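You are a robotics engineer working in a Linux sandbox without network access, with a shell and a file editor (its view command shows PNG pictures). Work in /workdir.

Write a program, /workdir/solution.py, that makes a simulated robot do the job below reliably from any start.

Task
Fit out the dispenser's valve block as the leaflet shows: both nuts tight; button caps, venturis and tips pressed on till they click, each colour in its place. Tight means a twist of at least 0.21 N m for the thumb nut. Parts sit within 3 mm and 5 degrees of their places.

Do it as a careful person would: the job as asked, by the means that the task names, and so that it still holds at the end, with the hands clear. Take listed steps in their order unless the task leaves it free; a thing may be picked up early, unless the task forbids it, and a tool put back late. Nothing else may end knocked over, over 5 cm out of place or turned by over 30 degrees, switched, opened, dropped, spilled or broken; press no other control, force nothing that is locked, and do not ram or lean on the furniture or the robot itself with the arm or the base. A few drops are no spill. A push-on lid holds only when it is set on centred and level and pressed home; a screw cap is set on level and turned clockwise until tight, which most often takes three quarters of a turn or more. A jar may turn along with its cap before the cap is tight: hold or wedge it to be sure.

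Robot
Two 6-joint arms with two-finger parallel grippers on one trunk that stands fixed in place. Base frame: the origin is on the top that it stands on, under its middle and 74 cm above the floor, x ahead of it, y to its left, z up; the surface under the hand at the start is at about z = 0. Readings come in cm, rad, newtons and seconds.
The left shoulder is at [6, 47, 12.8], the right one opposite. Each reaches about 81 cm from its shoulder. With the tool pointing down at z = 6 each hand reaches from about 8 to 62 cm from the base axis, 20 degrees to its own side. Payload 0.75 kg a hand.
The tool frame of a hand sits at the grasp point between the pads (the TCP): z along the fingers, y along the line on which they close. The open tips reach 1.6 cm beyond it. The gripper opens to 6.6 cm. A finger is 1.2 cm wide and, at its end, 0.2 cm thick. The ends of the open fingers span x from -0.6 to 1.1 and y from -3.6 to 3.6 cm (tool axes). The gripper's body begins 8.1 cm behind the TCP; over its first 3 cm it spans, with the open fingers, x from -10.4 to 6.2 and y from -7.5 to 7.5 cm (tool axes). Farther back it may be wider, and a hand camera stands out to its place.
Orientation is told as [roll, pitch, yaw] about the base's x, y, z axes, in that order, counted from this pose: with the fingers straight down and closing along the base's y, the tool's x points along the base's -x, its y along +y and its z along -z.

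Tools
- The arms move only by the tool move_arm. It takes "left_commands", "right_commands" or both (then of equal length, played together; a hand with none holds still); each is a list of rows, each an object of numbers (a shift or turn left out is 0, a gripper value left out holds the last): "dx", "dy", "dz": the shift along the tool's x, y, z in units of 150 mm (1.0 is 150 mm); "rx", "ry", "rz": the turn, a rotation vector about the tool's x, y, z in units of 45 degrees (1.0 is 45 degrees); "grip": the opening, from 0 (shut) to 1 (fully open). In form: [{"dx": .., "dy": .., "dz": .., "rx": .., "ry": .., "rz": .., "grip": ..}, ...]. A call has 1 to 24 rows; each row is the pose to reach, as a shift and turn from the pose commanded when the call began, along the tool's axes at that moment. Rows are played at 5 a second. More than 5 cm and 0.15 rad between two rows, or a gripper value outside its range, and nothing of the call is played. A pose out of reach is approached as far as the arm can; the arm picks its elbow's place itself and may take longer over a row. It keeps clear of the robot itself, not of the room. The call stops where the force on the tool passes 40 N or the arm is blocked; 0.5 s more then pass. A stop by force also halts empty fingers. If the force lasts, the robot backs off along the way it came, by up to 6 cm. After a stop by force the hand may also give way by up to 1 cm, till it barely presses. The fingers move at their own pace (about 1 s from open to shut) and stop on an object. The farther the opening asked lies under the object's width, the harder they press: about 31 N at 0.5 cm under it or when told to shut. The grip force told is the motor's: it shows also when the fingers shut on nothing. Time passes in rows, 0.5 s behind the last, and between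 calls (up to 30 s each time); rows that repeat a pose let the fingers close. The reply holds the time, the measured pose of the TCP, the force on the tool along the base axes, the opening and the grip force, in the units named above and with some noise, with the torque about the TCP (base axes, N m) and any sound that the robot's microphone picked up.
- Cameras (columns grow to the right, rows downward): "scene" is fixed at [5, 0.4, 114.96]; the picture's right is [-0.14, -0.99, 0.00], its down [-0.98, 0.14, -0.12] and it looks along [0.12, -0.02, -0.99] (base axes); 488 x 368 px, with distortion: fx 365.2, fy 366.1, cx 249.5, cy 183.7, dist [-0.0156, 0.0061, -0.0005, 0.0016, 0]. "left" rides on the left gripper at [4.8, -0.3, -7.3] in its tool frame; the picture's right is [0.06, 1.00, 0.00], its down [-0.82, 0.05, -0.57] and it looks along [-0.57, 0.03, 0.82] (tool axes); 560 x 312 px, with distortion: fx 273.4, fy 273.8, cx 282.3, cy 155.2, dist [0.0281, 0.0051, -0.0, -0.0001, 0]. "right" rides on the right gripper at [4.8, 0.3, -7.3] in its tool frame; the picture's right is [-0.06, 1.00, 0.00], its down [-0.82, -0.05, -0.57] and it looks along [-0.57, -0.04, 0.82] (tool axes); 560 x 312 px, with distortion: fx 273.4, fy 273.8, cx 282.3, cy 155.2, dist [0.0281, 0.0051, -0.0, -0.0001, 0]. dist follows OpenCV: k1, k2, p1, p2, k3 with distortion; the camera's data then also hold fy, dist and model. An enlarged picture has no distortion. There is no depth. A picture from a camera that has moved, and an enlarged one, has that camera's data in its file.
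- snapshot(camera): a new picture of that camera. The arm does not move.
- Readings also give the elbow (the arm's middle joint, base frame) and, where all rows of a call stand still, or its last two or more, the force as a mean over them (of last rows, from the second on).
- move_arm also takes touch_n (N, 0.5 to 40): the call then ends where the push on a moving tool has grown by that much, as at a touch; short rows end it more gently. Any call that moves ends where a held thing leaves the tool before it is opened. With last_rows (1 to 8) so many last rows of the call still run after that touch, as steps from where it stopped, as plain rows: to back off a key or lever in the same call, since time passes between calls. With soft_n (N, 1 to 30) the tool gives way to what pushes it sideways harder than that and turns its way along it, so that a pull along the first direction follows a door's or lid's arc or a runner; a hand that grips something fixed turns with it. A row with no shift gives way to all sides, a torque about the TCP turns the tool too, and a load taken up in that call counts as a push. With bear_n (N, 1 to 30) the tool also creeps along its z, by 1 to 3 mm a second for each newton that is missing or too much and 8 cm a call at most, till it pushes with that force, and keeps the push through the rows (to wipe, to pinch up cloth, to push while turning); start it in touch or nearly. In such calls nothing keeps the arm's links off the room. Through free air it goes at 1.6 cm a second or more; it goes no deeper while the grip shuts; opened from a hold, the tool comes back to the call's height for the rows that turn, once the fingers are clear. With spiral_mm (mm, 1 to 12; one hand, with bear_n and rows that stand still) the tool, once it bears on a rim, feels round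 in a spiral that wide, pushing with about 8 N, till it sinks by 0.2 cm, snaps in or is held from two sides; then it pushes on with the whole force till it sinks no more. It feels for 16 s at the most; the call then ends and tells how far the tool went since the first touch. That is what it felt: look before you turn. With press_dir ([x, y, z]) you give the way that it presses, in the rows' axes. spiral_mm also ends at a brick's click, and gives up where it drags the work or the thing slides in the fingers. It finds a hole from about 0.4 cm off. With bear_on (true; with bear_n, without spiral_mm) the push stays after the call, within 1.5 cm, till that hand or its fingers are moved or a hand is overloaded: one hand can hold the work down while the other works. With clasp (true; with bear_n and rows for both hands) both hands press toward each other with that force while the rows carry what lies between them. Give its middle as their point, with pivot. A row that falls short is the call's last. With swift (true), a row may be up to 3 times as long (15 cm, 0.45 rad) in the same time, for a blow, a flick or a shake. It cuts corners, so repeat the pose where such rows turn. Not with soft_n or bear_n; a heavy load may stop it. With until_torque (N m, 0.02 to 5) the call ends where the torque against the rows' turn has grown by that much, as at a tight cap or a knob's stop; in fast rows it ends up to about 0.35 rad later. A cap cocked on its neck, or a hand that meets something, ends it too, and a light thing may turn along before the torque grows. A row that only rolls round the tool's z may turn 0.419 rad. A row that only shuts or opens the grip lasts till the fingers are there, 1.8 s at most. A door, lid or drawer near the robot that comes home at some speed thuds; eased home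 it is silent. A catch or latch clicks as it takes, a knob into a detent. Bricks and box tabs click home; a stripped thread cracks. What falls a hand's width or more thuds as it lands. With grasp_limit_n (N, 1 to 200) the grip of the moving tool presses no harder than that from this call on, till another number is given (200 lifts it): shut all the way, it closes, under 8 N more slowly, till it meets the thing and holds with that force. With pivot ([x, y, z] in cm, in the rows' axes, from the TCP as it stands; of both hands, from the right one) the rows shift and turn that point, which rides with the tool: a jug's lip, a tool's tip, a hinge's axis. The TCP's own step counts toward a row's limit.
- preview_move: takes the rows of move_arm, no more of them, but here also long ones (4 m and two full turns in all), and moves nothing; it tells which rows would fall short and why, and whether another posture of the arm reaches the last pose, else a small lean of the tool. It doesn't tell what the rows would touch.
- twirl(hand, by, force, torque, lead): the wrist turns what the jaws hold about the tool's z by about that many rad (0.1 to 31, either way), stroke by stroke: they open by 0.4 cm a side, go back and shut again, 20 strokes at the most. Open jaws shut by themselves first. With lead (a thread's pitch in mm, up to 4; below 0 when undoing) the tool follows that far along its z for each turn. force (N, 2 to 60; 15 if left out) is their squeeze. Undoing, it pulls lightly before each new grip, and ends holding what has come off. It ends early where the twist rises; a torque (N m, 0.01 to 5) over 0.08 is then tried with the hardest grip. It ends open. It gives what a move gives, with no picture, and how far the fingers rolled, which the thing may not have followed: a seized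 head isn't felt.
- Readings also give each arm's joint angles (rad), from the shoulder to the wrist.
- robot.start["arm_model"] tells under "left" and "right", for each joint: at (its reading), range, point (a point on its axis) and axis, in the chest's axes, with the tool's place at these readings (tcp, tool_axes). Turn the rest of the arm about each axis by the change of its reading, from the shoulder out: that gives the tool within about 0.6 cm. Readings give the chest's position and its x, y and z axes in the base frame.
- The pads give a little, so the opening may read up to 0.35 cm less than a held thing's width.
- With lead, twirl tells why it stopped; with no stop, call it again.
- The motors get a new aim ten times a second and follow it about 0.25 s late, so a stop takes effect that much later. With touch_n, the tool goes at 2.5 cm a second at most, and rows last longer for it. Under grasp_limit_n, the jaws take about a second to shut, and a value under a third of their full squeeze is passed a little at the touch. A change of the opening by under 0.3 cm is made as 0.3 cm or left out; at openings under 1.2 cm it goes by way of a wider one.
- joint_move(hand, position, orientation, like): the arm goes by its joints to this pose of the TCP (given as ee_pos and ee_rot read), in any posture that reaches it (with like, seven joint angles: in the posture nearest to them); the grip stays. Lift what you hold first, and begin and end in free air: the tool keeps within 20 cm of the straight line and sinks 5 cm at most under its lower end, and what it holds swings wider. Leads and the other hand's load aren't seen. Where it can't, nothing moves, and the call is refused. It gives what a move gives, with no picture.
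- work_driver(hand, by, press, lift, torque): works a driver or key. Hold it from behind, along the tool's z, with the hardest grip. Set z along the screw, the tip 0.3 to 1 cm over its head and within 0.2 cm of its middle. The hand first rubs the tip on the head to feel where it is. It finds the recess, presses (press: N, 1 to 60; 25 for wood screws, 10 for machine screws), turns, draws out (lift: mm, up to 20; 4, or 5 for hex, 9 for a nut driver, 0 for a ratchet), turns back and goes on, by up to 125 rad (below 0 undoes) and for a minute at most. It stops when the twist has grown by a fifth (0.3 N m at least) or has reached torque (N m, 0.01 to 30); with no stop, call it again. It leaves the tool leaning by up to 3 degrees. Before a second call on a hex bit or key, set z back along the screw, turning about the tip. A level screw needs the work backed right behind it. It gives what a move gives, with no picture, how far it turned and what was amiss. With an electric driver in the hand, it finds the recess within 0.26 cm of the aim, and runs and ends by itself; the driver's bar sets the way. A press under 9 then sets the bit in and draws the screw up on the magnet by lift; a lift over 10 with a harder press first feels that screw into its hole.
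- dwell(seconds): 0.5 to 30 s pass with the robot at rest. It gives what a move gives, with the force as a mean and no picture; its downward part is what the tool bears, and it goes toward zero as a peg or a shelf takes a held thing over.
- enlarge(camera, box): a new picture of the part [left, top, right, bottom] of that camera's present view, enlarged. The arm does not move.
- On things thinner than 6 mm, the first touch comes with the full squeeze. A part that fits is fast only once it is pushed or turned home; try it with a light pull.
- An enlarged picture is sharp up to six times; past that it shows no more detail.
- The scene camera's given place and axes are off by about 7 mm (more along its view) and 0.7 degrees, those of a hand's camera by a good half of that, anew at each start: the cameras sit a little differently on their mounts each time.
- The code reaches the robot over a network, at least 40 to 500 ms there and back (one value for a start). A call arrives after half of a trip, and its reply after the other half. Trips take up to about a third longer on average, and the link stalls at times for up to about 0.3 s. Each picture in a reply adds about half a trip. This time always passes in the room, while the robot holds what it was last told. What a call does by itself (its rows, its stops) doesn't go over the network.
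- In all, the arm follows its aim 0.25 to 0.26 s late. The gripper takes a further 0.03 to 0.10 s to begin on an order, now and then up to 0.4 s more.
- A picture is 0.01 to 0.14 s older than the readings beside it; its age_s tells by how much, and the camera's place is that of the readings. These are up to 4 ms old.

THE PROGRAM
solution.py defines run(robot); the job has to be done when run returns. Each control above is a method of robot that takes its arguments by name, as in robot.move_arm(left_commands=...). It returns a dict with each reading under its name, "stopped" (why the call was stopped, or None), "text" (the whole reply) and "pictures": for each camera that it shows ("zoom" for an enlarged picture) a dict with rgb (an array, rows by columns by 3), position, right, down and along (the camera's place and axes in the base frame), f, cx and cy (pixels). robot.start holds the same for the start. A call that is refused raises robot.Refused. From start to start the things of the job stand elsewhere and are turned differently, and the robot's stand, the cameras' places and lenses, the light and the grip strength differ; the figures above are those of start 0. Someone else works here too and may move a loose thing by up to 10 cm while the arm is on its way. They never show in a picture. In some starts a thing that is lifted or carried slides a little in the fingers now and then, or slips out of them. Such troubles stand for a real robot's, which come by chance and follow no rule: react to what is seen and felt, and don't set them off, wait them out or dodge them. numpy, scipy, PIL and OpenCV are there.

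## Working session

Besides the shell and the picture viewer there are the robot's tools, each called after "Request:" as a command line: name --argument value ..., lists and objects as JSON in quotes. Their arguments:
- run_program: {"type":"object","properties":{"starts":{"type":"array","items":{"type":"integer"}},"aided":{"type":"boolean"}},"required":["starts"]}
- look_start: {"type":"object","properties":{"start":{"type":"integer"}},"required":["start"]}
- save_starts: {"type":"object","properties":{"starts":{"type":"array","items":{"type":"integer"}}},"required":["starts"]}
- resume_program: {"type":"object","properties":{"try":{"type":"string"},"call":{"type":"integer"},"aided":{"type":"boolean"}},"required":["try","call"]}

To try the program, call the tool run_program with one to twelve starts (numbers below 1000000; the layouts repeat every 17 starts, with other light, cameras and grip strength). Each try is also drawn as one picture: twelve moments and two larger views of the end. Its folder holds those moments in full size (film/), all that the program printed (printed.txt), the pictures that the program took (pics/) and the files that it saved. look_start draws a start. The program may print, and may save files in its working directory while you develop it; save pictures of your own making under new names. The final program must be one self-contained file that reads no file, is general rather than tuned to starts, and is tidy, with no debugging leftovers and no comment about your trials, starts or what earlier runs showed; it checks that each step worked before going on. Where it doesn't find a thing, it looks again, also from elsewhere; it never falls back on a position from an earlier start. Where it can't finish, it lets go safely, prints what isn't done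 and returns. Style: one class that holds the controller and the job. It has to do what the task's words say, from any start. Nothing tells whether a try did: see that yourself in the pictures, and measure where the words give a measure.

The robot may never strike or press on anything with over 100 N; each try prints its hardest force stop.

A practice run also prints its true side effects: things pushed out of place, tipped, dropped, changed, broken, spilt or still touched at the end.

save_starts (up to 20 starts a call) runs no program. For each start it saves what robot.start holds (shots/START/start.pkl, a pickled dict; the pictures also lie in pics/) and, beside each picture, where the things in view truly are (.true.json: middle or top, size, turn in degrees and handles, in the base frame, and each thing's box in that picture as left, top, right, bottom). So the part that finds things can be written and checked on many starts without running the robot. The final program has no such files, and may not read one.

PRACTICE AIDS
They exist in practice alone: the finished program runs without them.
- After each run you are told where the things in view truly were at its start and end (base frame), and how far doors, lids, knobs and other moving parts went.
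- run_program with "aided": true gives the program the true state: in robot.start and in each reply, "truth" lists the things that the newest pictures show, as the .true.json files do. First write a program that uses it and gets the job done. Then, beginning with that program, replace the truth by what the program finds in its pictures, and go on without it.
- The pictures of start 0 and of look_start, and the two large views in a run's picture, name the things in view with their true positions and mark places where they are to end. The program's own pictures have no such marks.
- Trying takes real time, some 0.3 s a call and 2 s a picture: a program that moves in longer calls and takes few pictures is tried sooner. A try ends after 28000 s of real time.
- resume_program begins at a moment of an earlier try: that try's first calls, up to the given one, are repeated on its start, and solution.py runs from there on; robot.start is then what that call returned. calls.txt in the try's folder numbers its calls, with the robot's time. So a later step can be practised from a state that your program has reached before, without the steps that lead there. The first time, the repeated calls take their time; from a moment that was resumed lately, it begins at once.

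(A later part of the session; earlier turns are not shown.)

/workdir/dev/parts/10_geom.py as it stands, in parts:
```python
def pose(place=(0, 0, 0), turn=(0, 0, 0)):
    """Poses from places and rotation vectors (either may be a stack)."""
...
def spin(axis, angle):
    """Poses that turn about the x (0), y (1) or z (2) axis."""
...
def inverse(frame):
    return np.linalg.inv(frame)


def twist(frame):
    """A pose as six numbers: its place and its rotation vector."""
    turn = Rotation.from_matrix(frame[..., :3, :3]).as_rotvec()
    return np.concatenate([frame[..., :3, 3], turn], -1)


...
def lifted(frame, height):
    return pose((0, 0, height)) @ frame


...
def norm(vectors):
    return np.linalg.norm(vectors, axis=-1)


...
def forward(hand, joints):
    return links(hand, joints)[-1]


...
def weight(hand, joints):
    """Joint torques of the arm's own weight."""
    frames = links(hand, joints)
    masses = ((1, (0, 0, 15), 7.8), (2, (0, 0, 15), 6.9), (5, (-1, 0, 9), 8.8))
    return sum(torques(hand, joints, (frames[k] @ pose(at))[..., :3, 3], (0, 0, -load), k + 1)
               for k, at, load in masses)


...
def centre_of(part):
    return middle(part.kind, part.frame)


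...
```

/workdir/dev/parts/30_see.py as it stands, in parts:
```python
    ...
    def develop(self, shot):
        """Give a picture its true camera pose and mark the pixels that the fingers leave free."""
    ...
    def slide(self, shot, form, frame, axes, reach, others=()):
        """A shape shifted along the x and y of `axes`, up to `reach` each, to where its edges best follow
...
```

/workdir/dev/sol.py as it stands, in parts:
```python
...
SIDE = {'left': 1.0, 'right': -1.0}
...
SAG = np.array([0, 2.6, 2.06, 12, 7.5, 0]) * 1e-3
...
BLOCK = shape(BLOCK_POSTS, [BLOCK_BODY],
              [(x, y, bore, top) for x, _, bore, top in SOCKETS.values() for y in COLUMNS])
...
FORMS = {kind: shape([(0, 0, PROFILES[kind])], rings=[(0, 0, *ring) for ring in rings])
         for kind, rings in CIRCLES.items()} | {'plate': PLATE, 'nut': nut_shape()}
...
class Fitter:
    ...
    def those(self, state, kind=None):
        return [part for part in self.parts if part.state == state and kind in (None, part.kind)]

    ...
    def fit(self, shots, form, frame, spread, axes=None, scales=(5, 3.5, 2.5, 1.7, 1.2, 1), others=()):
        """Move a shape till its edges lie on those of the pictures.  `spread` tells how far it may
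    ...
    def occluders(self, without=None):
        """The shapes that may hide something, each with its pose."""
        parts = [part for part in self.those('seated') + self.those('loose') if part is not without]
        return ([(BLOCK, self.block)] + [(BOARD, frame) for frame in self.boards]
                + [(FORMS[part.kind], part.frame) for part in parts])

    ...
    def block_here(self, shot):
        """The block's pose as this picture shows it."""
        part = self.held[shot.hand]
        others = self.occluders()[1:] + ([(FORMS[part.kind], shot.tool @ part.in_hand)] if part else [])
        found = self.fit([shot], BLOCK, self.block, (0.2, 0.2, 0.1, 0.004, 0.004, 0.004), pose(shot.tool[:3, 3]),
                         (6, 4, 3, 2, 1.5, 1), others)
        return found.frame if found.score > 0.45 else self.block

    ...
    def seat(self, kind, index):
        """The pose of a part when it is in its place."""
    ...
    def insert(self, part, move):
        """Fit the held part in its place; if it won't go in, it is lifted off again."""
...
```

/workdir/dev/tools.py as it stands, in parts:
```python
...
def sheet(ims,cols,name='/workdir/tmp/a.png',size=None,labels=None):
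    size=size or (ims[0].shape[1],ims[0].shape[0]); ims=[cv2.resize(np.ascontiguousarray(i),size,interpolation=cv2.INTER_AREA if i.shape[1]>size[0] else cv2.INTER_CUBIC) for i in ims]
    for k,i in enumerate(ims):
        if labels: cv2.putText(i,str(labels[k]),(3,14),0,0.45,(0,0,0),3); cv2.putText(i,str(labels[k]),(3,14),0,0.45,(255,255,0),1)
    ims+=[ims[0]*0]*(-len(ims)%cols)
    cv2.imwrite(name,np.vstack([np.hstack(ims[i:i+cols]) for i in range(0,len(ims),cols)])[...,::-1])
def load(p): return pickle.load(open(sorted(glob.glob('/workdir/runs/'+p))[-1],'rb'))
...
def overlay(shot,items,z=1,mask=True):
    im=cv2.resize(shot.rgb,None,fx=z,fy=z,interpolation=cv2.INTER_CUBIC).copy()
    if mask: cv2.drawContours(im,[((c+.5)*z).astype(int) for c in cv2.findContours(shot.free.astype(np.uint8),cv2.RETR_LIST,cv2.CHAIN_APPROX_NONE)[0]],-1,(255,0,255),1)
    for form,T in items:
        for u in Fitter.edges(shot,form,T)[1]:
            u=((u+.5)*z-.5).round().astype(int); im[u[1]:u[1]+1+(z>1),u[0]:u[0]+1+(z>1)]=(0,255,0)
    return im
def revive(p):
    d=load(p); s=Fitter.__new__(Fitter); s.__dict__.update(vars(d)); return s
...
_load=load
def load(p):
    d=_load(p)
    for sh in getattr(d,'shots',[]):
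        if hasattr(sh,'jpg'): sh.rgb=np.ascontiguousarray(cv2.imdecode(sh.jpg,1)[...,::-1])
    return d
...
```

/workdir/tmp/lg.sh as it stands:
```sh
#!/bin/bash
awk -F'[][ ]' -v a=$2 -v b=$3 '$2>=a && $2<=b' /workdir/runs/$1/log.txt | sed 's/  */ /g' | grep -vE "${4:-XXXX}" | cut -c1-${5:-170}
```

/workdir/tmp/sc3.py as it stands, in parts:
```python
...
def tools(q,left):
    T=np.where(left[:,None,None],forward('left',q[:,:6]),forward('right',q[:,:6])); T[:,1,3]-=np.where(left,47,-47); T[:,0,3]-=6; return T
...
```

```bash
cd /workdir; grep -n "on seat 0.34" runs/034_start14/log.txt | head -2; tmp/lg.sh 034_start14 $(grep -m1 "on seat 0.34" runs/034_start14/log.txt | sed 's/\[\([0-9]*\).*/\1/' | awk '{print $1-62, $1+2}') "TEXT" 150; echo; grep -n "take loose" runs/034_start11/log.txt | cut -c1-150
```

```text
140:[353 628]  on seat 0.34 336 0.34
[293 501] nudge 0.10->0.04 in 2
[295 501] in hand [0.97] [-0. 0. -0.] [-0.18 0.12 0.15] w 2.51
[295 501] block 0.74 145 [ 0.1 -0.08 -0. ] [-0.02 -0.02 0.05]
[297 504] push 4 [ 0.02 0.09 -0.04] [3.5, 2.8, -1.4] 2.51
[297 504] enter True 0.71
[304 516] nudge 0.10->0.05 in 5
[306 522] roll 4.7 False [ 31.52 -21.03 10.21] [0.3, 0.5, -0.1] 0.07 2.51
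[310 533] roll 4.7 False [ 31.53 -21.02 10.13] [1.5, -0.5, 0.4] 0.03 2.51
[313 539] nudge 0.10->0.03 in 1
[315 546] roll 4.7 False [ 31.54 -21.01 9.99] [1.0, 0.4, 0.3] 0.05 2.51
[319 557] roll 4.7 False [ 31.53 -20.97 9.94] [1.9, 3.2, 0.1] 0.03 2.51
[323 568] roll 4.7 False [ 31.51 -21.04 9.86] [-0.2, -1.0, -0.9] 0.03 2.51
[327 576] nudge 0.09->0.07 in 2
[329 582] roll 4.7 False [ 31.53 -21.08 9.64] [-0.5, 0.9, 0.2] 0.03 2.51
[333 593] roll 4.7 False [ 31.52 -20.94 9.55] [2.6, 2.9, 0.2] 0.05 2.51
[337 604] roll 4.7 False [ 31.52 -21. 9.49] [0.0, 1.4, -0.3] 0.09 2.51
[340 610] nudge 0.12->0.05 in 1
[342 612] roll 4.7 True [ 31.47 -20.98 9.48] [-1.3, -0.7, 0.9] -0.2 2.51
[346 620] nudge 0.29->0.06 in 2
[348 624] roll 0.8 True [ 31.22 -20.88 9.33] [2.1, 1.6, 1.2] -0.03 2.51
[351 628] let go [2.1, 1.6, 1.2] [ 31.54 -20.98 7.33] [-0.24 0.11 57. ]
[353 628] block 0.77 149 [ 0.26 -0.13 0.07] [-0. 0.03 -0.08]
[353 628] on seat 0.34 336 0.34
[353 628] EXAMINE nut/black[ 31.8 -21.2 8.6]^:0.84

147:[372 671] take loose [0.85] [ 0.07 -0.17  0.03] w 3.97 0.0 [0.0, 0.5, -0.4]
249:[579 1015] take loose [0.94] [ 0.03 -0.2   0.07] w 3.9 0.1 [0.5, -0.6, -1.4]
255:[595 1042] take loose [0.93] [ 0.08 -0.12 -0.08] w 3.9 0.0 [0.0, -0.5, -2.1]
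399:[881 1502] take loose [0.9] [ 0.09 -0.03  0.07] w 2.82 0.1 [0.0, -0.2, -1.5]
411:[919 1567] take loose [0.93] [-0.04 -0.05  0.01] w 2.78 0.0 [0.4, -0.3, -1.9]
```

```bash
cd /workdir; cat > tmp/os.py <<'E'
import sys,re,os; sys.path.insert(0,'/workdir/dev')
from tools import *
s=revive('034_start14/D.pkl'); s.__dict__.update(pickle.load(open('runs/034_start14/cp353.pkl','rb')))
d=revive('034_start14/D.pkl'); S=[s.develop(sh) for sh in d.shots if sh.call in (352,353)]
p=[p for p in s.those('loose','nut') if centre_of(p)[2]>6][0]
b=s.block_here(S[0]); seat=b@inverse(s.block)@s.seat('nut',1)
sheet([overlay(S[0],[(BLOCK,b),(FORMS['nut'],seat)],2),overlay(S[1],[(FORMS['nut'],seat)],2)],1)
for rise in (0,0.6):
  for turn in (0,.26,-.26):
    g=lifted(seat,rise)@spin(2,turn); g2=s.slide(S[0],FORMS['nut'],g,np.eye(4),(.42,.42),s.occluders(p))
    f=s.fit(S,FORMS['nut'],g2,(0.1,0.1,0.5,0.03,0.03,0.3),others=s.occluders(p)); print(rise,turn,(g2-g)[:3,3],round(f.score,2),(f.frame-seat)[:3,3])
E
python tmp/os.py; tmp/lg.sh 034_start11 355 385 XXX 200;  tmp/lg.sh 034_start11 565 610 XXX 200
```

```text
0 0 [-0.07  0.07  0.  ] 0.68 [-0.118  0.154 -0.197]
0 0.26 [-0.07  0.07  0.  ] 0.69 [-0.114  0.15  -0.159]
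0 -0.26 [-0.07  0.07  0.  ] 0.69 [-0.113  0.15  -0.156]
0.6 0 [0.14 0.   0.  ] 0.39 [0.12  0.018 0.345]
0.6 0.26 [ 0.14 -0.07  0.  ] 0.33 [ 0.21  -0.067  0.719]
0.6 -0.26 [ 0.14 -0.07  0.  ] 0.33 [ 0.133 -0.076  0.557]
[356 644] let go [0.1, 1.1, 0.7] [13.76 -1.85 -0.03] [ 0.11 -0.07 57. ]
[358 644] put loose True [0.9] [-0.2 0.16 -0.06]
[358 644] PLAN nut/black[13.8 -1.8 0.7]^:0.77 left 2.4 22 open 4.0 way 0 turn 0 put 22 [52. 22. 0.] [0. 0. 1.] None 0.1s
[370 669] nudge 0.22->0.28 in 6
[372 671] take loose [0.85] [ 0.07 -0.17 0.03] w 3.97 0.0 [0.0, 0.5, -0.4]
[372 671] EXAMINE nut/black[13.9 -2. 0.7]^:0.77
[376 680] revise - [] + []
[376 680] identify True nut/black[13.9 -1.8 0.7]^:0.77 [ 0. 0.19 -0.02] [0.93, 0.7]
[376 680] PLAN nut/black[13.9 -1.8 0.7]^:0.77 left 2.4 22 open 4.0 way 0 turn 0 put 23 [52. 22. 0.] [0. 0. 1.] None 0.2s
[383 698] nudge 0.16->0.05 in 1
[385 700] take held [0.87] [-0.1 -0.24 -0.02] w 2.5 33.4 [-0.4, 1.6, -1.4]
[567 997] revise - [] + []
[567 997] identify True cap/green[ 40.8 -50.8 1.3]L-94:0.81 [-0.01 0.13 0.05] [0.96, 0.9, 0.7]
[567 997] PLAN cap/green[ 40.8 -50.8 1.3]L-94:0.81 right 1.7 52 open 3.9 way 0 turn 0 put 38 [30.68 -3.25 7.86] [0. 0. 1.] 1 0.1s
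[577 1013] nudge 0.44->0.38 in 6
[579 1015] take loose [0.94] [ 0.03 -0.2 0.07] w 3.9 0.1 [0.5, -0.6, -1.4]
[579 1015] EXAMINE cap/green[ 40.9 -51. 1.4]L-94:0.81
[582 1018] revise - [] + []
[582 1018] identify True cap/green[ 40.8 -50.8 1.3]L-94:0.81 [-0.05 0.2 -0.08] [0.97, 0.7, 0.6]
[582 1018] PLAN cap/green[ 40.8 -50.8 1.3]L-94:0.81 right 3.1 45 open 3.9 way 0 turn 0 put 45 [ 20. -32. 0.] [0. 0. 1.] None 0.3s
[593 1040] nudge 0.25->0.29 in 6
[595 1042] take loose [0.93] [ 0.08 -0.12 -0.08] w 3.9 0.0 [0.0, -0.5, -2.1]
[595 1042] EXAMINE cap/green[ 40.9 -50.9 1.3]L-94:0.81
[598 1046] revise - [] + []
[598 1046] identify True cap/green[ 40.8 -51.1 1.3]L-94:0.81 [-0.08 -0.13 -0. ] [0.89, 0.7, 0.6]
[598 1046] PLAN cap/green[ 40.8 -51.1 1.3]L-94:0.81 right 3.8 8 open 3.9 way 0 turn 0 put 8 [ 13.38 -23.38 1.3 ] [ 0.71 -0.71 0. ] None 0.3s
[607 1059] nudge 0.39->0.06 in 5
[609 1062] take held [0.93] [ 0.02 0.07 -0.04] w 2.5 32.7 [0.1, -0.1, -1.5]
```

View /workdir/tmp/a.png

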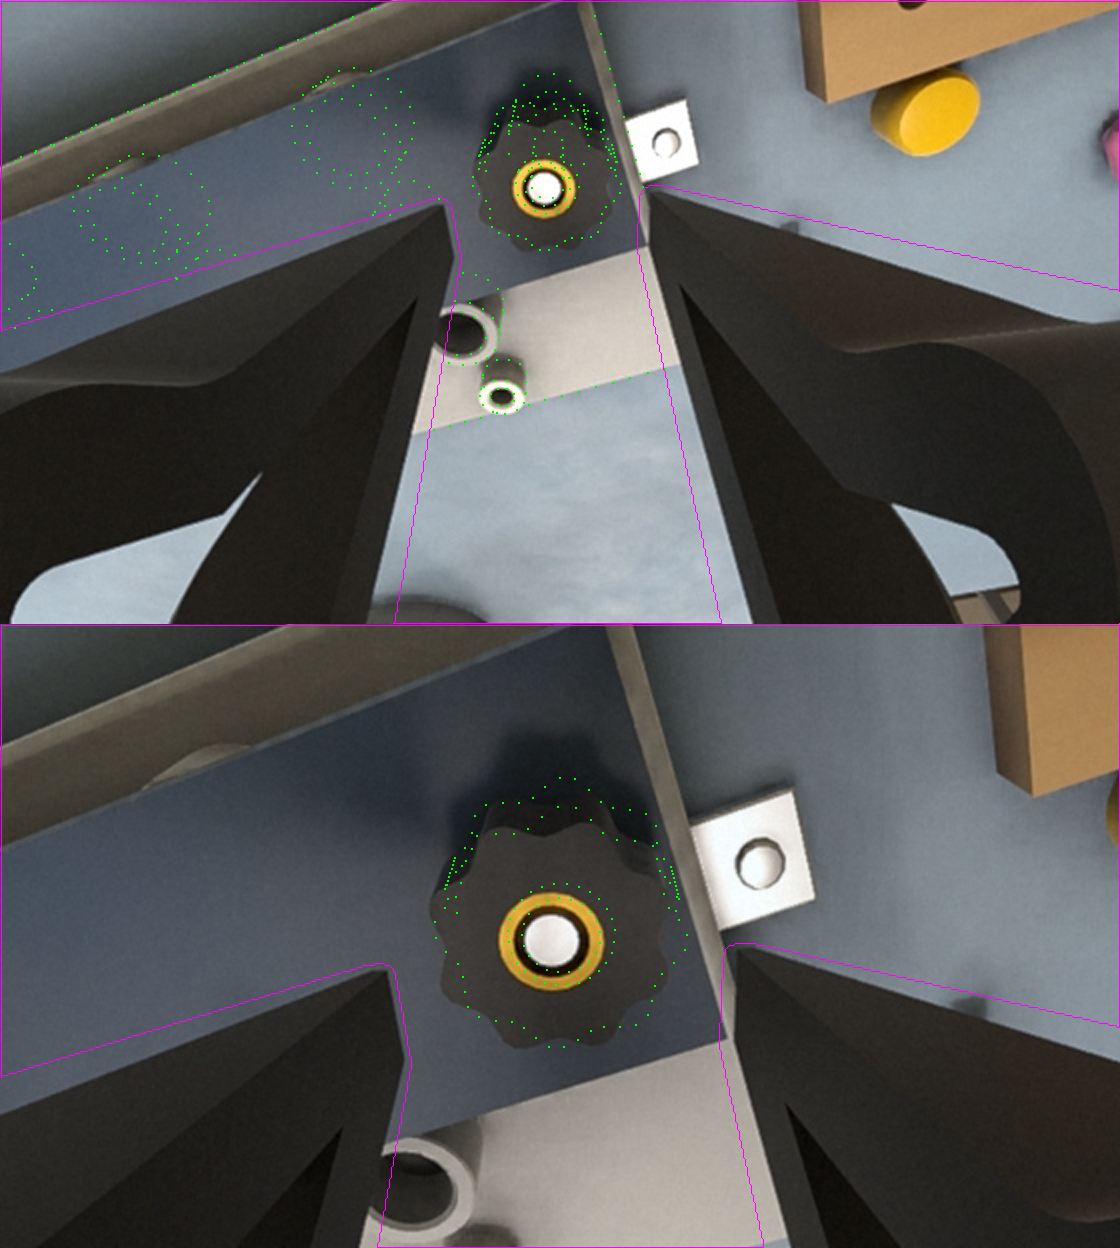

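```bash
cd /workdir; cat > tmp/nd.py <<'E'
import sys; sys.path.insert(0,'/workdir/dev')
from tools import *
s=revive(sys.argv[1]+'/D.pkl'); lo,hi=map(int,sys.argv[2:4])
np.set_printoptions(precision=1)
for e in s.log:
    if lo<=e['call']<=hi and 'commands' in e:
        h=e['hand']; c=e['commands']; q=e['q']; 
        print(e['call'],len(c),'q',np.round(q,2).tolist(),'moved',(q-e['q0'])*1e3,'rest-q',(c[-1]+SAG*weight(h,q)-q)*1e3,'lead',(c[-2]-c[-1])*1e3)
E
python tmp/nd.py 034_start11 569 577;python tmp/nd.py 034_start11 360 370; python tmp/nd.py 034_start11 586 593
```

```text
571 7 q [-0.5, 0.49, 1.89, 0.74, 1.34, -2.41] moved [ -0.3  58.8   4.7   2.8 -52.4 -51.7] rest-q [-4.3 -8.5 16.3 -1.3 -6.2 -0.8] lead [-1.4 11.2  5.  -0.5 -2.5 -3.5]
572 4 q [-0.5, 0.49, 1.89, 0.74, 1.34, -2.41] moved [-0.6 -0.   1.  -0.2 -0.5 -1. ] rest-q [-4.8 -9.5 16.3 -2.1 -6.8 -0.8] lead [ -2.5 -11.2   5.   -2.   -2.5  -3.5]
573 4 q [-0.5, 0.49, 1.89, 0.73, 1.34, -2.41] moved [-1.1 -0.9  0.2 -4.6  0.5  2.4] rest-q [-4.7 -9.7 17.   1.7 -8.3 -4.2] lead [ -2.5 -11.2   5.   -2.   -2.5  -3.5]
574 4 q [-0.51, 0.49, 1.9, 0.74, 1.34, -2.41] moved [-3.4 -0.9  1.7  3.  -1.9 -2.3] rest-q [-2.3 -9.8 16.3 -1.  -7.3 -2.9] lead [ -2.5 -11.2   5.    0.9  -2.5  -3.5]
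575 4 q [-0.51, 0.49, 1.89, 0.73, 1.34, -2.41] moved [ 0.  -1.3 -0.7 -1.4  1.   0.4] rest-q [-3.  -9.5 18.  -0.1 -9.3 -4.3] lead [ -2.5 -11.2   5.   -1.5  -2.5  -3.5]
576 4 q [-0.51, 0.49, 1.89, 0.73, 1.34, -2.41] moved [ 0.3 -0.3 -0.4 -2.5 -0.2  0.1] rest-q [ -4.  -10.2  19.4   2.3 -10.1  -5.4] lead [ -2.5 -11.2   5.   -0.4  -2.5  -3.5]
577 4 q [-0.51, 0.49, 1.9, 0.74, 1.34, -2.41] moved [-1.  -1.2  1.4  5.1 -2.2 -4.1] rest-q [ -3.9 -10.1  19.   -2.2  -8.9  -2.3] lead [ -2.5 -11.2   5.    1.6  -2.5  -3.5]
360 30 q [0.09, -0.48, 2.05, -0.07, 1.54, 0.12] moved [-1182.2 -1019.4   601.7  -397.1   261.7  2088.9] rest-q [-3.8 -7.5  5.1  2.9  1.9 -5.7] lead [-2.5 -3.8  5.  -2.   2.5  3.5]
361 23 q [1.25, 0.66, 1.26, 0.37, 1.38, 1.12] moved [1214.4 1160.5 -814.2  375.7 -196.7 1104.7] rest-q [ 1.6 -2.7 -4.7  1.2  3.3  9.7] lead [ 2.5 15.   5.   2.  -2.5 -3.5]
364 7 q [1.25, 0.69, 1.28, 0.38, 1.32, 1.1] moved [  0.3  30.7  24.3   5.3 -57.3 -14.2] rest-q [  0.7   5.7 -12.5   1.5   8.4   4.4] lead [ 1.5 15.2  2.5  1.  -2.5 -2.7]
365 4 q [1.25, 0.69, 1.28, 0.38, 1.32, 1.1] moved [-0.2  4.  -3.7  1.9  2.8 -2.6] rest-q [ 1.3  2.7 -9.7 -0.   6.6  7.6] lead [ 1.2 15.2 -5.   1.3  2.5  3.2]
366 4 q [1.25, 0.69, 1.28, 0.38, 1.32, 1.11] moved [ 0.4  0.4 -0.8 -3.9  1.1  5.2] rest-q [  1.2   3.3 -10.    3.8   6.5   3.4] lead [ 1.4 15.2 -5.  -0.3  2.5  3.5]
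367 4 q [1.25, 0.69, 1.28, 0.38, 1.33, 1.1] moved [-0.4  1.  -0.5  4.2  2.6 -3.4] rest-q [  1.8   3.3 -10.4   0.4   4.7   6.7] lead [ 1.  15.2 -5.   2.   2.5 -0.4]
368 4 q [1.25, 0.69, 1.28, 0.38, 1.33, 1.1] moved [-0.6 -1.3  4.5  0.6 -1.3  2.8] rest-q [  2.7   5.3 -15.9  -0.3   6.3   4.7] lead [ 1.4 15.2 -5.  -0.5  0.7  3.5]
369 4 q [1.25, 0.69, 1.28, 0.38, 1.32, 1.11] moved [ 0.5 -0.5 -1.  -3.4 -1.2  0.9] rest-q [  2.7   6.7 -15.9   2.8   8.    3.9] lead [ 1.9 15.2 -5.  -1.   2.1  0.5]
370 4 q [1.25, 0.7, 1.28, 0.38, 1.33, 1.11] moved [ 0.8  3.7 -3.9  1.5  4.   5. ] rest-q [  2.2   4.1 -13.    1.8   4.8  -1.3] lead [ 1.4 15.2 -5.   1.7  2.5 -0.9]
587 7 q [-0.48, 0.44, 1.93, 0.67, 1.24, 0.78] moved [ -0.1  55.9  14.1  13.6 -55.6 -48.1] rest-q [-2.7 -4.2 12.3 -0.7 -6.5  0.7] lead [-1.2 11.1  5.   1.7 -2.5 -3.5]
588 4 q [-0.47, 0.44, 1.93, 0.66, 1.24, 0.79] moved [ 2.5  1.3 -1.6 -2.9 -0.9  7. ] rest-q [-5.4 -5.3 14.9  1.8 -6.4 -6.3] lead [-1.1  2.8  5.  -1.3 -2.5 -0.4]
589 4 q [-0.47, 0.44, 1.93, 0.67, 1.24, 0.79] moved [-0.3 -0.6  1.1  0.9 -1.2 -1.5] rest-q [-6.1 -4.8 14.8  1.2 -5.7 -5.8] lead [-2.5 -2.7  5.   1.  -2.1 -3.5]
590 4 q [-0.47, 0.44, 1.93, 0.67, 1.24, 0.79] moved [-0.2 -0.  -0.   0.3 -0.4 -1.8] rest-q [-6.7 -4.8 15.2  1.  -5.5 -5. ] lead [-2.5 -0.   5.   0.3 -0.9 -3.5]
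591 4 q [-0.48, 0.44, 1.93, 0.66, 1.24, 0.79] moved [-1.6  0.1 -0.2 -0.4  0.3 -2.5] rest-q [-5.8 -4.9 15.5  1.4 -5.9 -3.5] lead [-2.5  0.1  5.   0.  -0.5 -3.5]
592 4 q [-0.48, 0.44, 1.93, 0.66, 1.23, 0.79] moved [ 0.1  0.1 -0.5 -1.5 -1.2  0.9] rest-q [-6.4 -5.  16.   3.  -4.9 -4.8] lead [-1.5 -0.3  5.   0.3 -0.7 -2. ]
593 4 q [-0.48, 0.44, 1.93, 0.66, 1.23, 0.79] moved [0. 0. 0. 0. 0. 0.] rest-q [-6.8 -5.  16.   3.5 -4.8 -5.4] lead [-1.6 -0.8  5.   1.5  0.4 -3.4]
```

```bash
cd /workdir; cat > tmp/nd2.py <<'E'
import sys; sys.path.insert(0,'/workdir/dev')
from tools import *
s=revive(sys.argv[1]+'/D.pkl'); h0=sys.argv[2]; lo,hi=map(int,sys.argv[3:5])
np.set_printoptions(precision=2)
for e in s.log:
    if lo<=e['call']<=hi:
        if e['name']=='joint_move': print(e['call'],'joint_move',e['args']['hand'])
        if 'commands' in e and e['hand']==h0 and len(e['commands'])>6 and np.abs(e['commands'][-2]-e['commands'][-3]).max()<1e-9:
            h=e['hand']; c=e['commands']; q=e['q']; want=c[-1]+SAG*weight(h,q)
            T=forward(h,q)
            print(e['call'],T[:3,3].round(0),'tilt',round(np.degrees(np.arccos(-T[2,2]))),'dq',((want-q)*1e3).round(0),'dx',(forward(h,want)-T)[:3,3],e['reply'][h+'_contact_force'])
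E
python tmp/nd2.py 034_start11 right 440 720
```

```text
465 joint_move left
467 [ 27. -45.   6.] tilt 50 dq [ 5. -1.  4.  7. -1.  4.] dx [-0.22  0.13 -0.07] [-1.7, -1.4, 0.4]
470 [ 27. -48.   5.] tilt 6 dq [ 8. -8. 16.  3. -6. 10.] dx [-0.42  0.22 -0.19] [1.3, 0.3, 0.7]
473 [ 27. -48.   2.] tilt 6 dq [ 2. -3. 11.  3. -4.  6.] dx [-0.33  0.1  -0.15] [-1.6, 1.2, 0.9]
483 [31.  4. 11.] tilt 4 dq [ -2. -13.  36.   3. -19.   4.] dx [-0.06 -0.23 -0.37] [-2.2, -6.0, -0.5]
503 [31.  4. 10.] tilt 4 dq [2. 1. 1. 4. 1. 7.] dx [-0.19  0.05 -0.05] [3.8, 6.9, 4.5]
512 [47. -5.  6.] tilt 13 dq [ 1. -3.  7.  2. -2.  2.] dx [-0.15 -0.01 -0.04] [2.2, 2.6, 0.6]
515 [50. -7.  5.] tilt 11 dq [ -0. -16.  28.   5. -17.   2.] dx [-0.14 -0.02  0.08] [2.8, 2.1, -0.5]
518 [50. -6.  3.] tilt 12 dq [ 3.  3.  9.  1. -4.  5.] dx [-0.23  0.02 -0.46] [-0.1, -0.1, 0.5]
525 [31. -9. 11.] tilt 11 dq [  6.  -0. -12.   6.   5.  10.] dx [-0.21  0.39  0.34] [-1.2, -1.2, -1.1]
532 [31. -9. 10.] tilt 11 dq [ 4.  3. -1.  2.  0. 10.] dx [-0.19  0.13 -0.13] [0.0, 0.9, -0.1]
540 [ 49. -12.   6.] tilt 14 dq [ 1. -2.  4.  5. -1.  4.] dx [-0.17  0.08 -0.01] [-2.5, -2.4, -0.3]
543 [ 51. -14.   5.] tilt 12 dq [ 0. -1.  2.  2.  0. -1.] dx [-0.07  0.   -0.02] [-0.6, -0.1, -0.6]
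546 [ 51. -14.   2.] tilt 12 dq [ 3. -0.  5.  1. -4.  8.] dx [-0.17  0.14 -0.13] [1.1, 1.8, -0.5]
549 [ 31. -16.  11.] tilt 9 dq [ 4. -3.  3.  5.  3.  8.] dx [-0.27  0.03  0.05] [2.6, 2.8, 0.0]
556 [ 31. -16.  10.] tilt 9 dq [ 3.  2.  2.  4. -1.  7.] dx [-0.17  0.08 -0.14] [0.2, -2.0, 1.0]
565 [ 42. -55.   5.] tilt 17 dq [-0. -5. 15.  1. -9.  2.] dx [-0.3   0.09 -0.19] [-1.6, 0.3, 0.6]
568 [ 41. -51.   4.] tilt 49 dq [ -3.  -8.  19.  -1. -14.  -8.] dx [-0.34  0.03 -0.19] [0.3, -0.8, -0.5]
571 [ 41. -51.   1.] tilt 49 dq [-4. -9. 16. -1. -6. -1.] dx [-0.38  0.   -0.02] [1.4, -0.2, -2.7]
580 [ 42. -55.   5.] tilt 17 dq [ -5. -13.  17.   1.  -3.  -3.] dx [-0.45 -0.01  0.03] [-0.1, -0.8, -0.2]
584 [ 41. -52.   4.] tilt 41 dq [ -2. -10.  18.   1.  -9.   0.] dx [-0.36  0.11 -0.06] [0.1, -0.1, 0.0]
587 [ 41. -52.   1.] tilt 41 dq [-3. -4. 12. -1. -7.  1.] dx [-0.29  0.01 -0.12] [-2.8, 1.3, 0.0]
596 [ 42. -48.   6.] tilt 13 dq [ 3. -8. 16.  1. -5.  6.] dx [-0.44  0.1  -0.15] [0.7, 0.0, -0.4]
599 [ 42. -52.   5.] tilt 4 dq [  3. -10.  17.   2.  -5.   6.] dx [-0.43  0.2  -0.07] [-0.3, 0.5, -0.6]
602 [ 42. -52.   2.] tilt 4 dq [-0. -8. 16.  1. -4. -1.] dx [-0.44  0.08 -0.08] [0.0, -0.5, -1.3]
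610 [ 15. -24.   3.] tilt 6 dq [ 6.  3. -0.  2. -1.  8.] dx [-0.15  0.07 -0.06] [0.3, -0.5, 0.4]
613 [ 15. -24.   2.] tilt 6 dq [15. -1. -2.  0.  1. 23.] dx [-0.3   0.22  0.07] [-0.6, 0.8, 0.7]
620 [ 15. -26.   4.] tilt 50 dq [ 12.  -5.   6.  11. -10.  10.] dx [-0.19  0.21 -0.02] [0.0, -0.1, 0.2]
623 [ 15. -26.   2.] tilt 49 dq [ 5.  4.  4. 11. -6. -1.] dx [-0.15  0.1  -0.13] [0.4, 0.7, 0.4]
633 [30. -3. 11.] tilt 37 dq [ 2.  5.  1.  2. -8.  9.] dx [ 0.    0.1  -0.23] [-1.2, -0.7, -0.1]
640 [30. -3.  9.] tilt 37 dq [  6.   3.  -1. -12.  -2.  23.] dx [-0.13  0.08 -0.15] [-0.7, -1.0, -1.0]
```

```bash
cd /workdir; cat > tmp/nd3.py <<'E'
import sys; sys.path.insert(0,'/workdir/dev')
from tools import *
import tools
np.set_printoptions(precision=2)
for run in sys.argv[1:]:
  s=tools._load(run+'/D.pkl')
  for h in SIDE:
    acc=[]; out=[]
    def flush(c):
        if len(acc)>=4: m=np.median(acc,0); out.append(f"{c}:{np.round(m[:3]*100).astype(int)}{np.round(m[3:]*1e3).astype(int)}".replace('  ',' ').replace('  ',' '))
        acc.clear()
    for e in s.log:
        if e['name']=='joint_move' and e['args']['hand']==h: flush(e['call']); out.append('J')
        if 'commands' in e and e['hand']==h and len(e['commands'])>6 and np.abs(e['commands'][-2]-e['commands'][-3]).max()<1e-9:
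            c=e['commands']; q=e['q']; W=forward(h,c[-1]+SAG*weight(h,q)); T=forward(h,q)
            acc.append(np.r_[(W-T)[:3,3],twist(W@inverse(T))[3:]])
            if len(acc)==12: flush(e['call'])
    flush(0); print(run,h,*out)
E
python tmp/nd3.py 034_start11 034_start9 034_start20
```

```text
034_start11 left J 57:[-2 -5 -7][ 0 2 -1] 115:[ 3 -3 3][1 0 0] 176:[-1 4 -4][ 1 2 -1] 382:[ 1 -1 1][0 0 2] 465:[ 1 -23 8][0 1 1] J 689:[4 0 3][0 0 0] 767:[-3 -6 -9][1 0 1] 822:[ 4 1 -1][2 0 0] 1073:[ 4 -5 -7][ 2 -1 -1] 1217:[ 4 7 -2][ 2 0 -1]
034_start11 right J 80:[-1 -7 -3][ 0 2 -3] 106:[-9 0 11][2 0 1] 267:[2 3 1][1 0 0] J 512:[-4 4 -5][ 1 2 -3] 571:[-20 5 -8][ 1 2 -4] 640:[-30 10 -8][ 0 3 -6] 867:[-5 4 -6][-1 3 -7] 926:[-25 13 3][ 0 2 -5] 1040:[-16 3 5][-2 3 -5] 1123:[-23 16 2][-1 3 -4] 1258:[-24 19 2][-1 2 -4] 0:[-23 18 4][-1 2 -3]
034_start9 left J 59:[1 4 5][-1 0 0] 122:[4 2 0][ 1 -2 1] 178:[ 1 3 -3][0 0 2] 438:[9 9 5][1 0 2] J 609:[ 2 1 -1][2 0 0] 656:[3 2 2][1 0 0] 920:[ 5 2 -2][-1 -1 0] 0:[ 0 -2 -8][ 1 -1 0]
034_start9 right J 84:[ 2 2 -1][0 2 2] 111:[1 3 5][ 1 -2 1] 260:[-2 1 2][ 2 -1 0] 331:[-1 6 -2][1 1 1] J 458:[ 0 5 -4][-1 -2 1] 514:[-11 -5 -14][-2 -1 0] 680:[-14 -3 -21][-2 -2 1] 777:[-12 -9 -15][-4 -2 1] 837:[-17 -11 -21][-4 -4 2] 887:[-10 -12 -16][-2 -2 -1] 991:[-12 -8 -18][-4 0 5] 0:[ -7 -7 -22][-4 0 1]
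034_start20 left J 60:[-2 0 9][ 0 -1 1] 122:[ 3 2 -2][0 0 0] 183:[ 4 -1 -7][ 0 -1 0] 432:[8 0 1][ 1 -1 1] J 589:[ 4 1 -1][ 1 -1 0] 640:[ 1 -1 -7][-1 1 1] 731:[ 4 -1 -6][ 0 -1 0] 0:[ 9 0 -8][1 1 2]
034_start20 right J 83:[-1 1 0][ 1 0 -1] 109:[1 2 2][-1 -2 1] 264:[-5 0 7][ 2 -1 0] 338:[-3 1 2][ 3 1 -2] J 466:[ 2 -13 -1][-1 -1 1] 525:[ 2 -8 -8][ 0 -2 1] 701:[ 1 -11 -2][-1 -2 0] 776:[-3 -7 -7][ 1 -1 1] 853:[ -7 -13 -5][ 0 -1 0] 950:[ 1 -14 -3][ 0 -1 3] 1011:[ -3 -21 -8][-1 -1 0]
```

```bash
cd /workdir; cat > tmp/nd4.py <<'E'
import sys; sys.path.insert(0,'/workdir/dev')
from tools import *
import tools,os
seqs=[]
for run in sorted(glob.glob('runs/034_*')):
  s=tools._load(os.path.basename(run)+'/D.pkl')
  for h in SIDE:
    acc=[]
    for e in s.log:
        if e['name']=='joint_move' and e['args']['hand']==h: seqs.append(acc); acc=[]
        if 'commands' in e and e['hand']==h and len(e['commands'])>=4 and np.abs(e['commands'][-2]-e['commands'][-3]).max()<1e-9 and np.abs(e['commands'][-1]-e['commands'][-2]).max()>1e-9 and not e['reply']['stopped']:
            c=e['commands']; q=e['q']; T=forward(h,q); W=forward(h,c[-1]); S=forward(h,q-SAG*weight(h,q))
            kind='nudge' if len(c)==4 else 'travel' if norm((forward(h,e['q0'])-T)[:3,3])>6 else 'glide'
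            if kind!='glide': acc.append((kind,W,S))
    seqs.append(acc)
for gt,gr,gn in ((0,0,0),(.1,.1,.1),(.2,.1,.2),(.2,.2,.2),(.3,.1,.3),(.3,.2,.3),(.3,.3,.3),(.5,.2,.5),(.3,0,.3),(0,0,.3),(.2,.2,.4),(.2,.1,.4)):
    R={'travel':[],'nudge':[]}
    for acc in seqs:
        E=np.eye(4)
        for kind,W,S in acc:
            A=E@W; d=twist(inverse(A)@S); R[kind].append((norm((S-A)[:2,3]),abs((S-A)[2,3]),norm(d[3:])*1e3))
            g=gt if kind=='travel' else gn
            E=A@pose(g*np.clip(d[:3],-.3,.3),(gr if kind=='travel' or gt else 0.2)*np.clip(d[3:],-.006,.006))@inverse(W)
    print(gt,gr,gn,*[(k,np.percentile(np.array(v)[:,0],[50,90,99]).round(2),np.percentile(np.array(v)[:,1:],90,axis=0).round(2)) for k,v in R.items()])
E
python tmp/nd4.py
```

```text
0 0 0 ('travel', array([0.13, 0.29, 0.44]), array([0.29, 7.36])) ('nudge', array([0.13, 0.29, 0.39]), array([0.3 , 7.01]))
0.1 0.1 0.1 ('travel', array([0.12, 0.24, 0.34]), array([0.22, 6.9 ])) ('nudge', array([0.08, 0.16, 0.24]), array([0.19, 6.95]))
0.2 0.1 0.2 ('travel', array([0.12, 0.24, 0.35]), array([0.22, 6.9 ])) ('nudge', array([0.08, 0.15, 0.23]), array([0.19, 6.95]))
0.2 0.2 0.2 ('travel', array([0.12, 0.24, 0.36]), array([0.22, 7.04])) ('nudge', array([0.08, 0.15, 0.23]), array([0.19, 7.06]))
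0.3 0.1 0.3 ('travel', array([0.13, 0.24, 0.36]), array([0.22, 6.9 ])) ('nudge', array([0.07, 0.15, 0.22]), array([0.18, 6.95]))
0.3 0.2 0.3 ('travel', array([0.13, 0.25, 0.36]), array([0.22, 7.04])) ('nudge', array([0.07, 0.15, 0.23]), array([0.18, 7.06]))
0.3 0.3 0.3 ('travel', array([0.13, 0.25, 0.37]), array([0.23, 7.23])) ('nudge', array([0.07, 0.15, 0.23]), array([0.18, 7.19]))
0.5 0.2 0.5 ('travel', array([0.13, 0.26, 0.38]), array([0.24, 7.04])) ('nudge', array([0.07, 0.15, 0.24]), array([0.18, 7.06]))
0.3 0 0.3 ('travel', array([0.13, 0.24, 0.37]), array([0.23, 7.52])) ('nudge', array([0.08, 0.15, 0.23]), array([0.18, 8.47]))
0 0 0.3 ('travel', array([0.12, 0.24, 0.35]), array([0.24, 7.36])) ('nudge', array([0.07, 0.15, 0.25]), array([0.2 , 7.01]))
0.2 0.2 0.4 ('travel', array([0.12, 0.24, 0.36]), array([0.23, 7.04])) ('nudge', array([0.07, 0.14, 0.22]), array([0.18, 7.06]))
0.2 0.1 0.4 ('travel', array([0.12, 0.24, 0.36]), array([0.22, 6.9 ])) ('nudge', array([0.07, 0.14, 0.22]), array([0.18, 6.95]))
```

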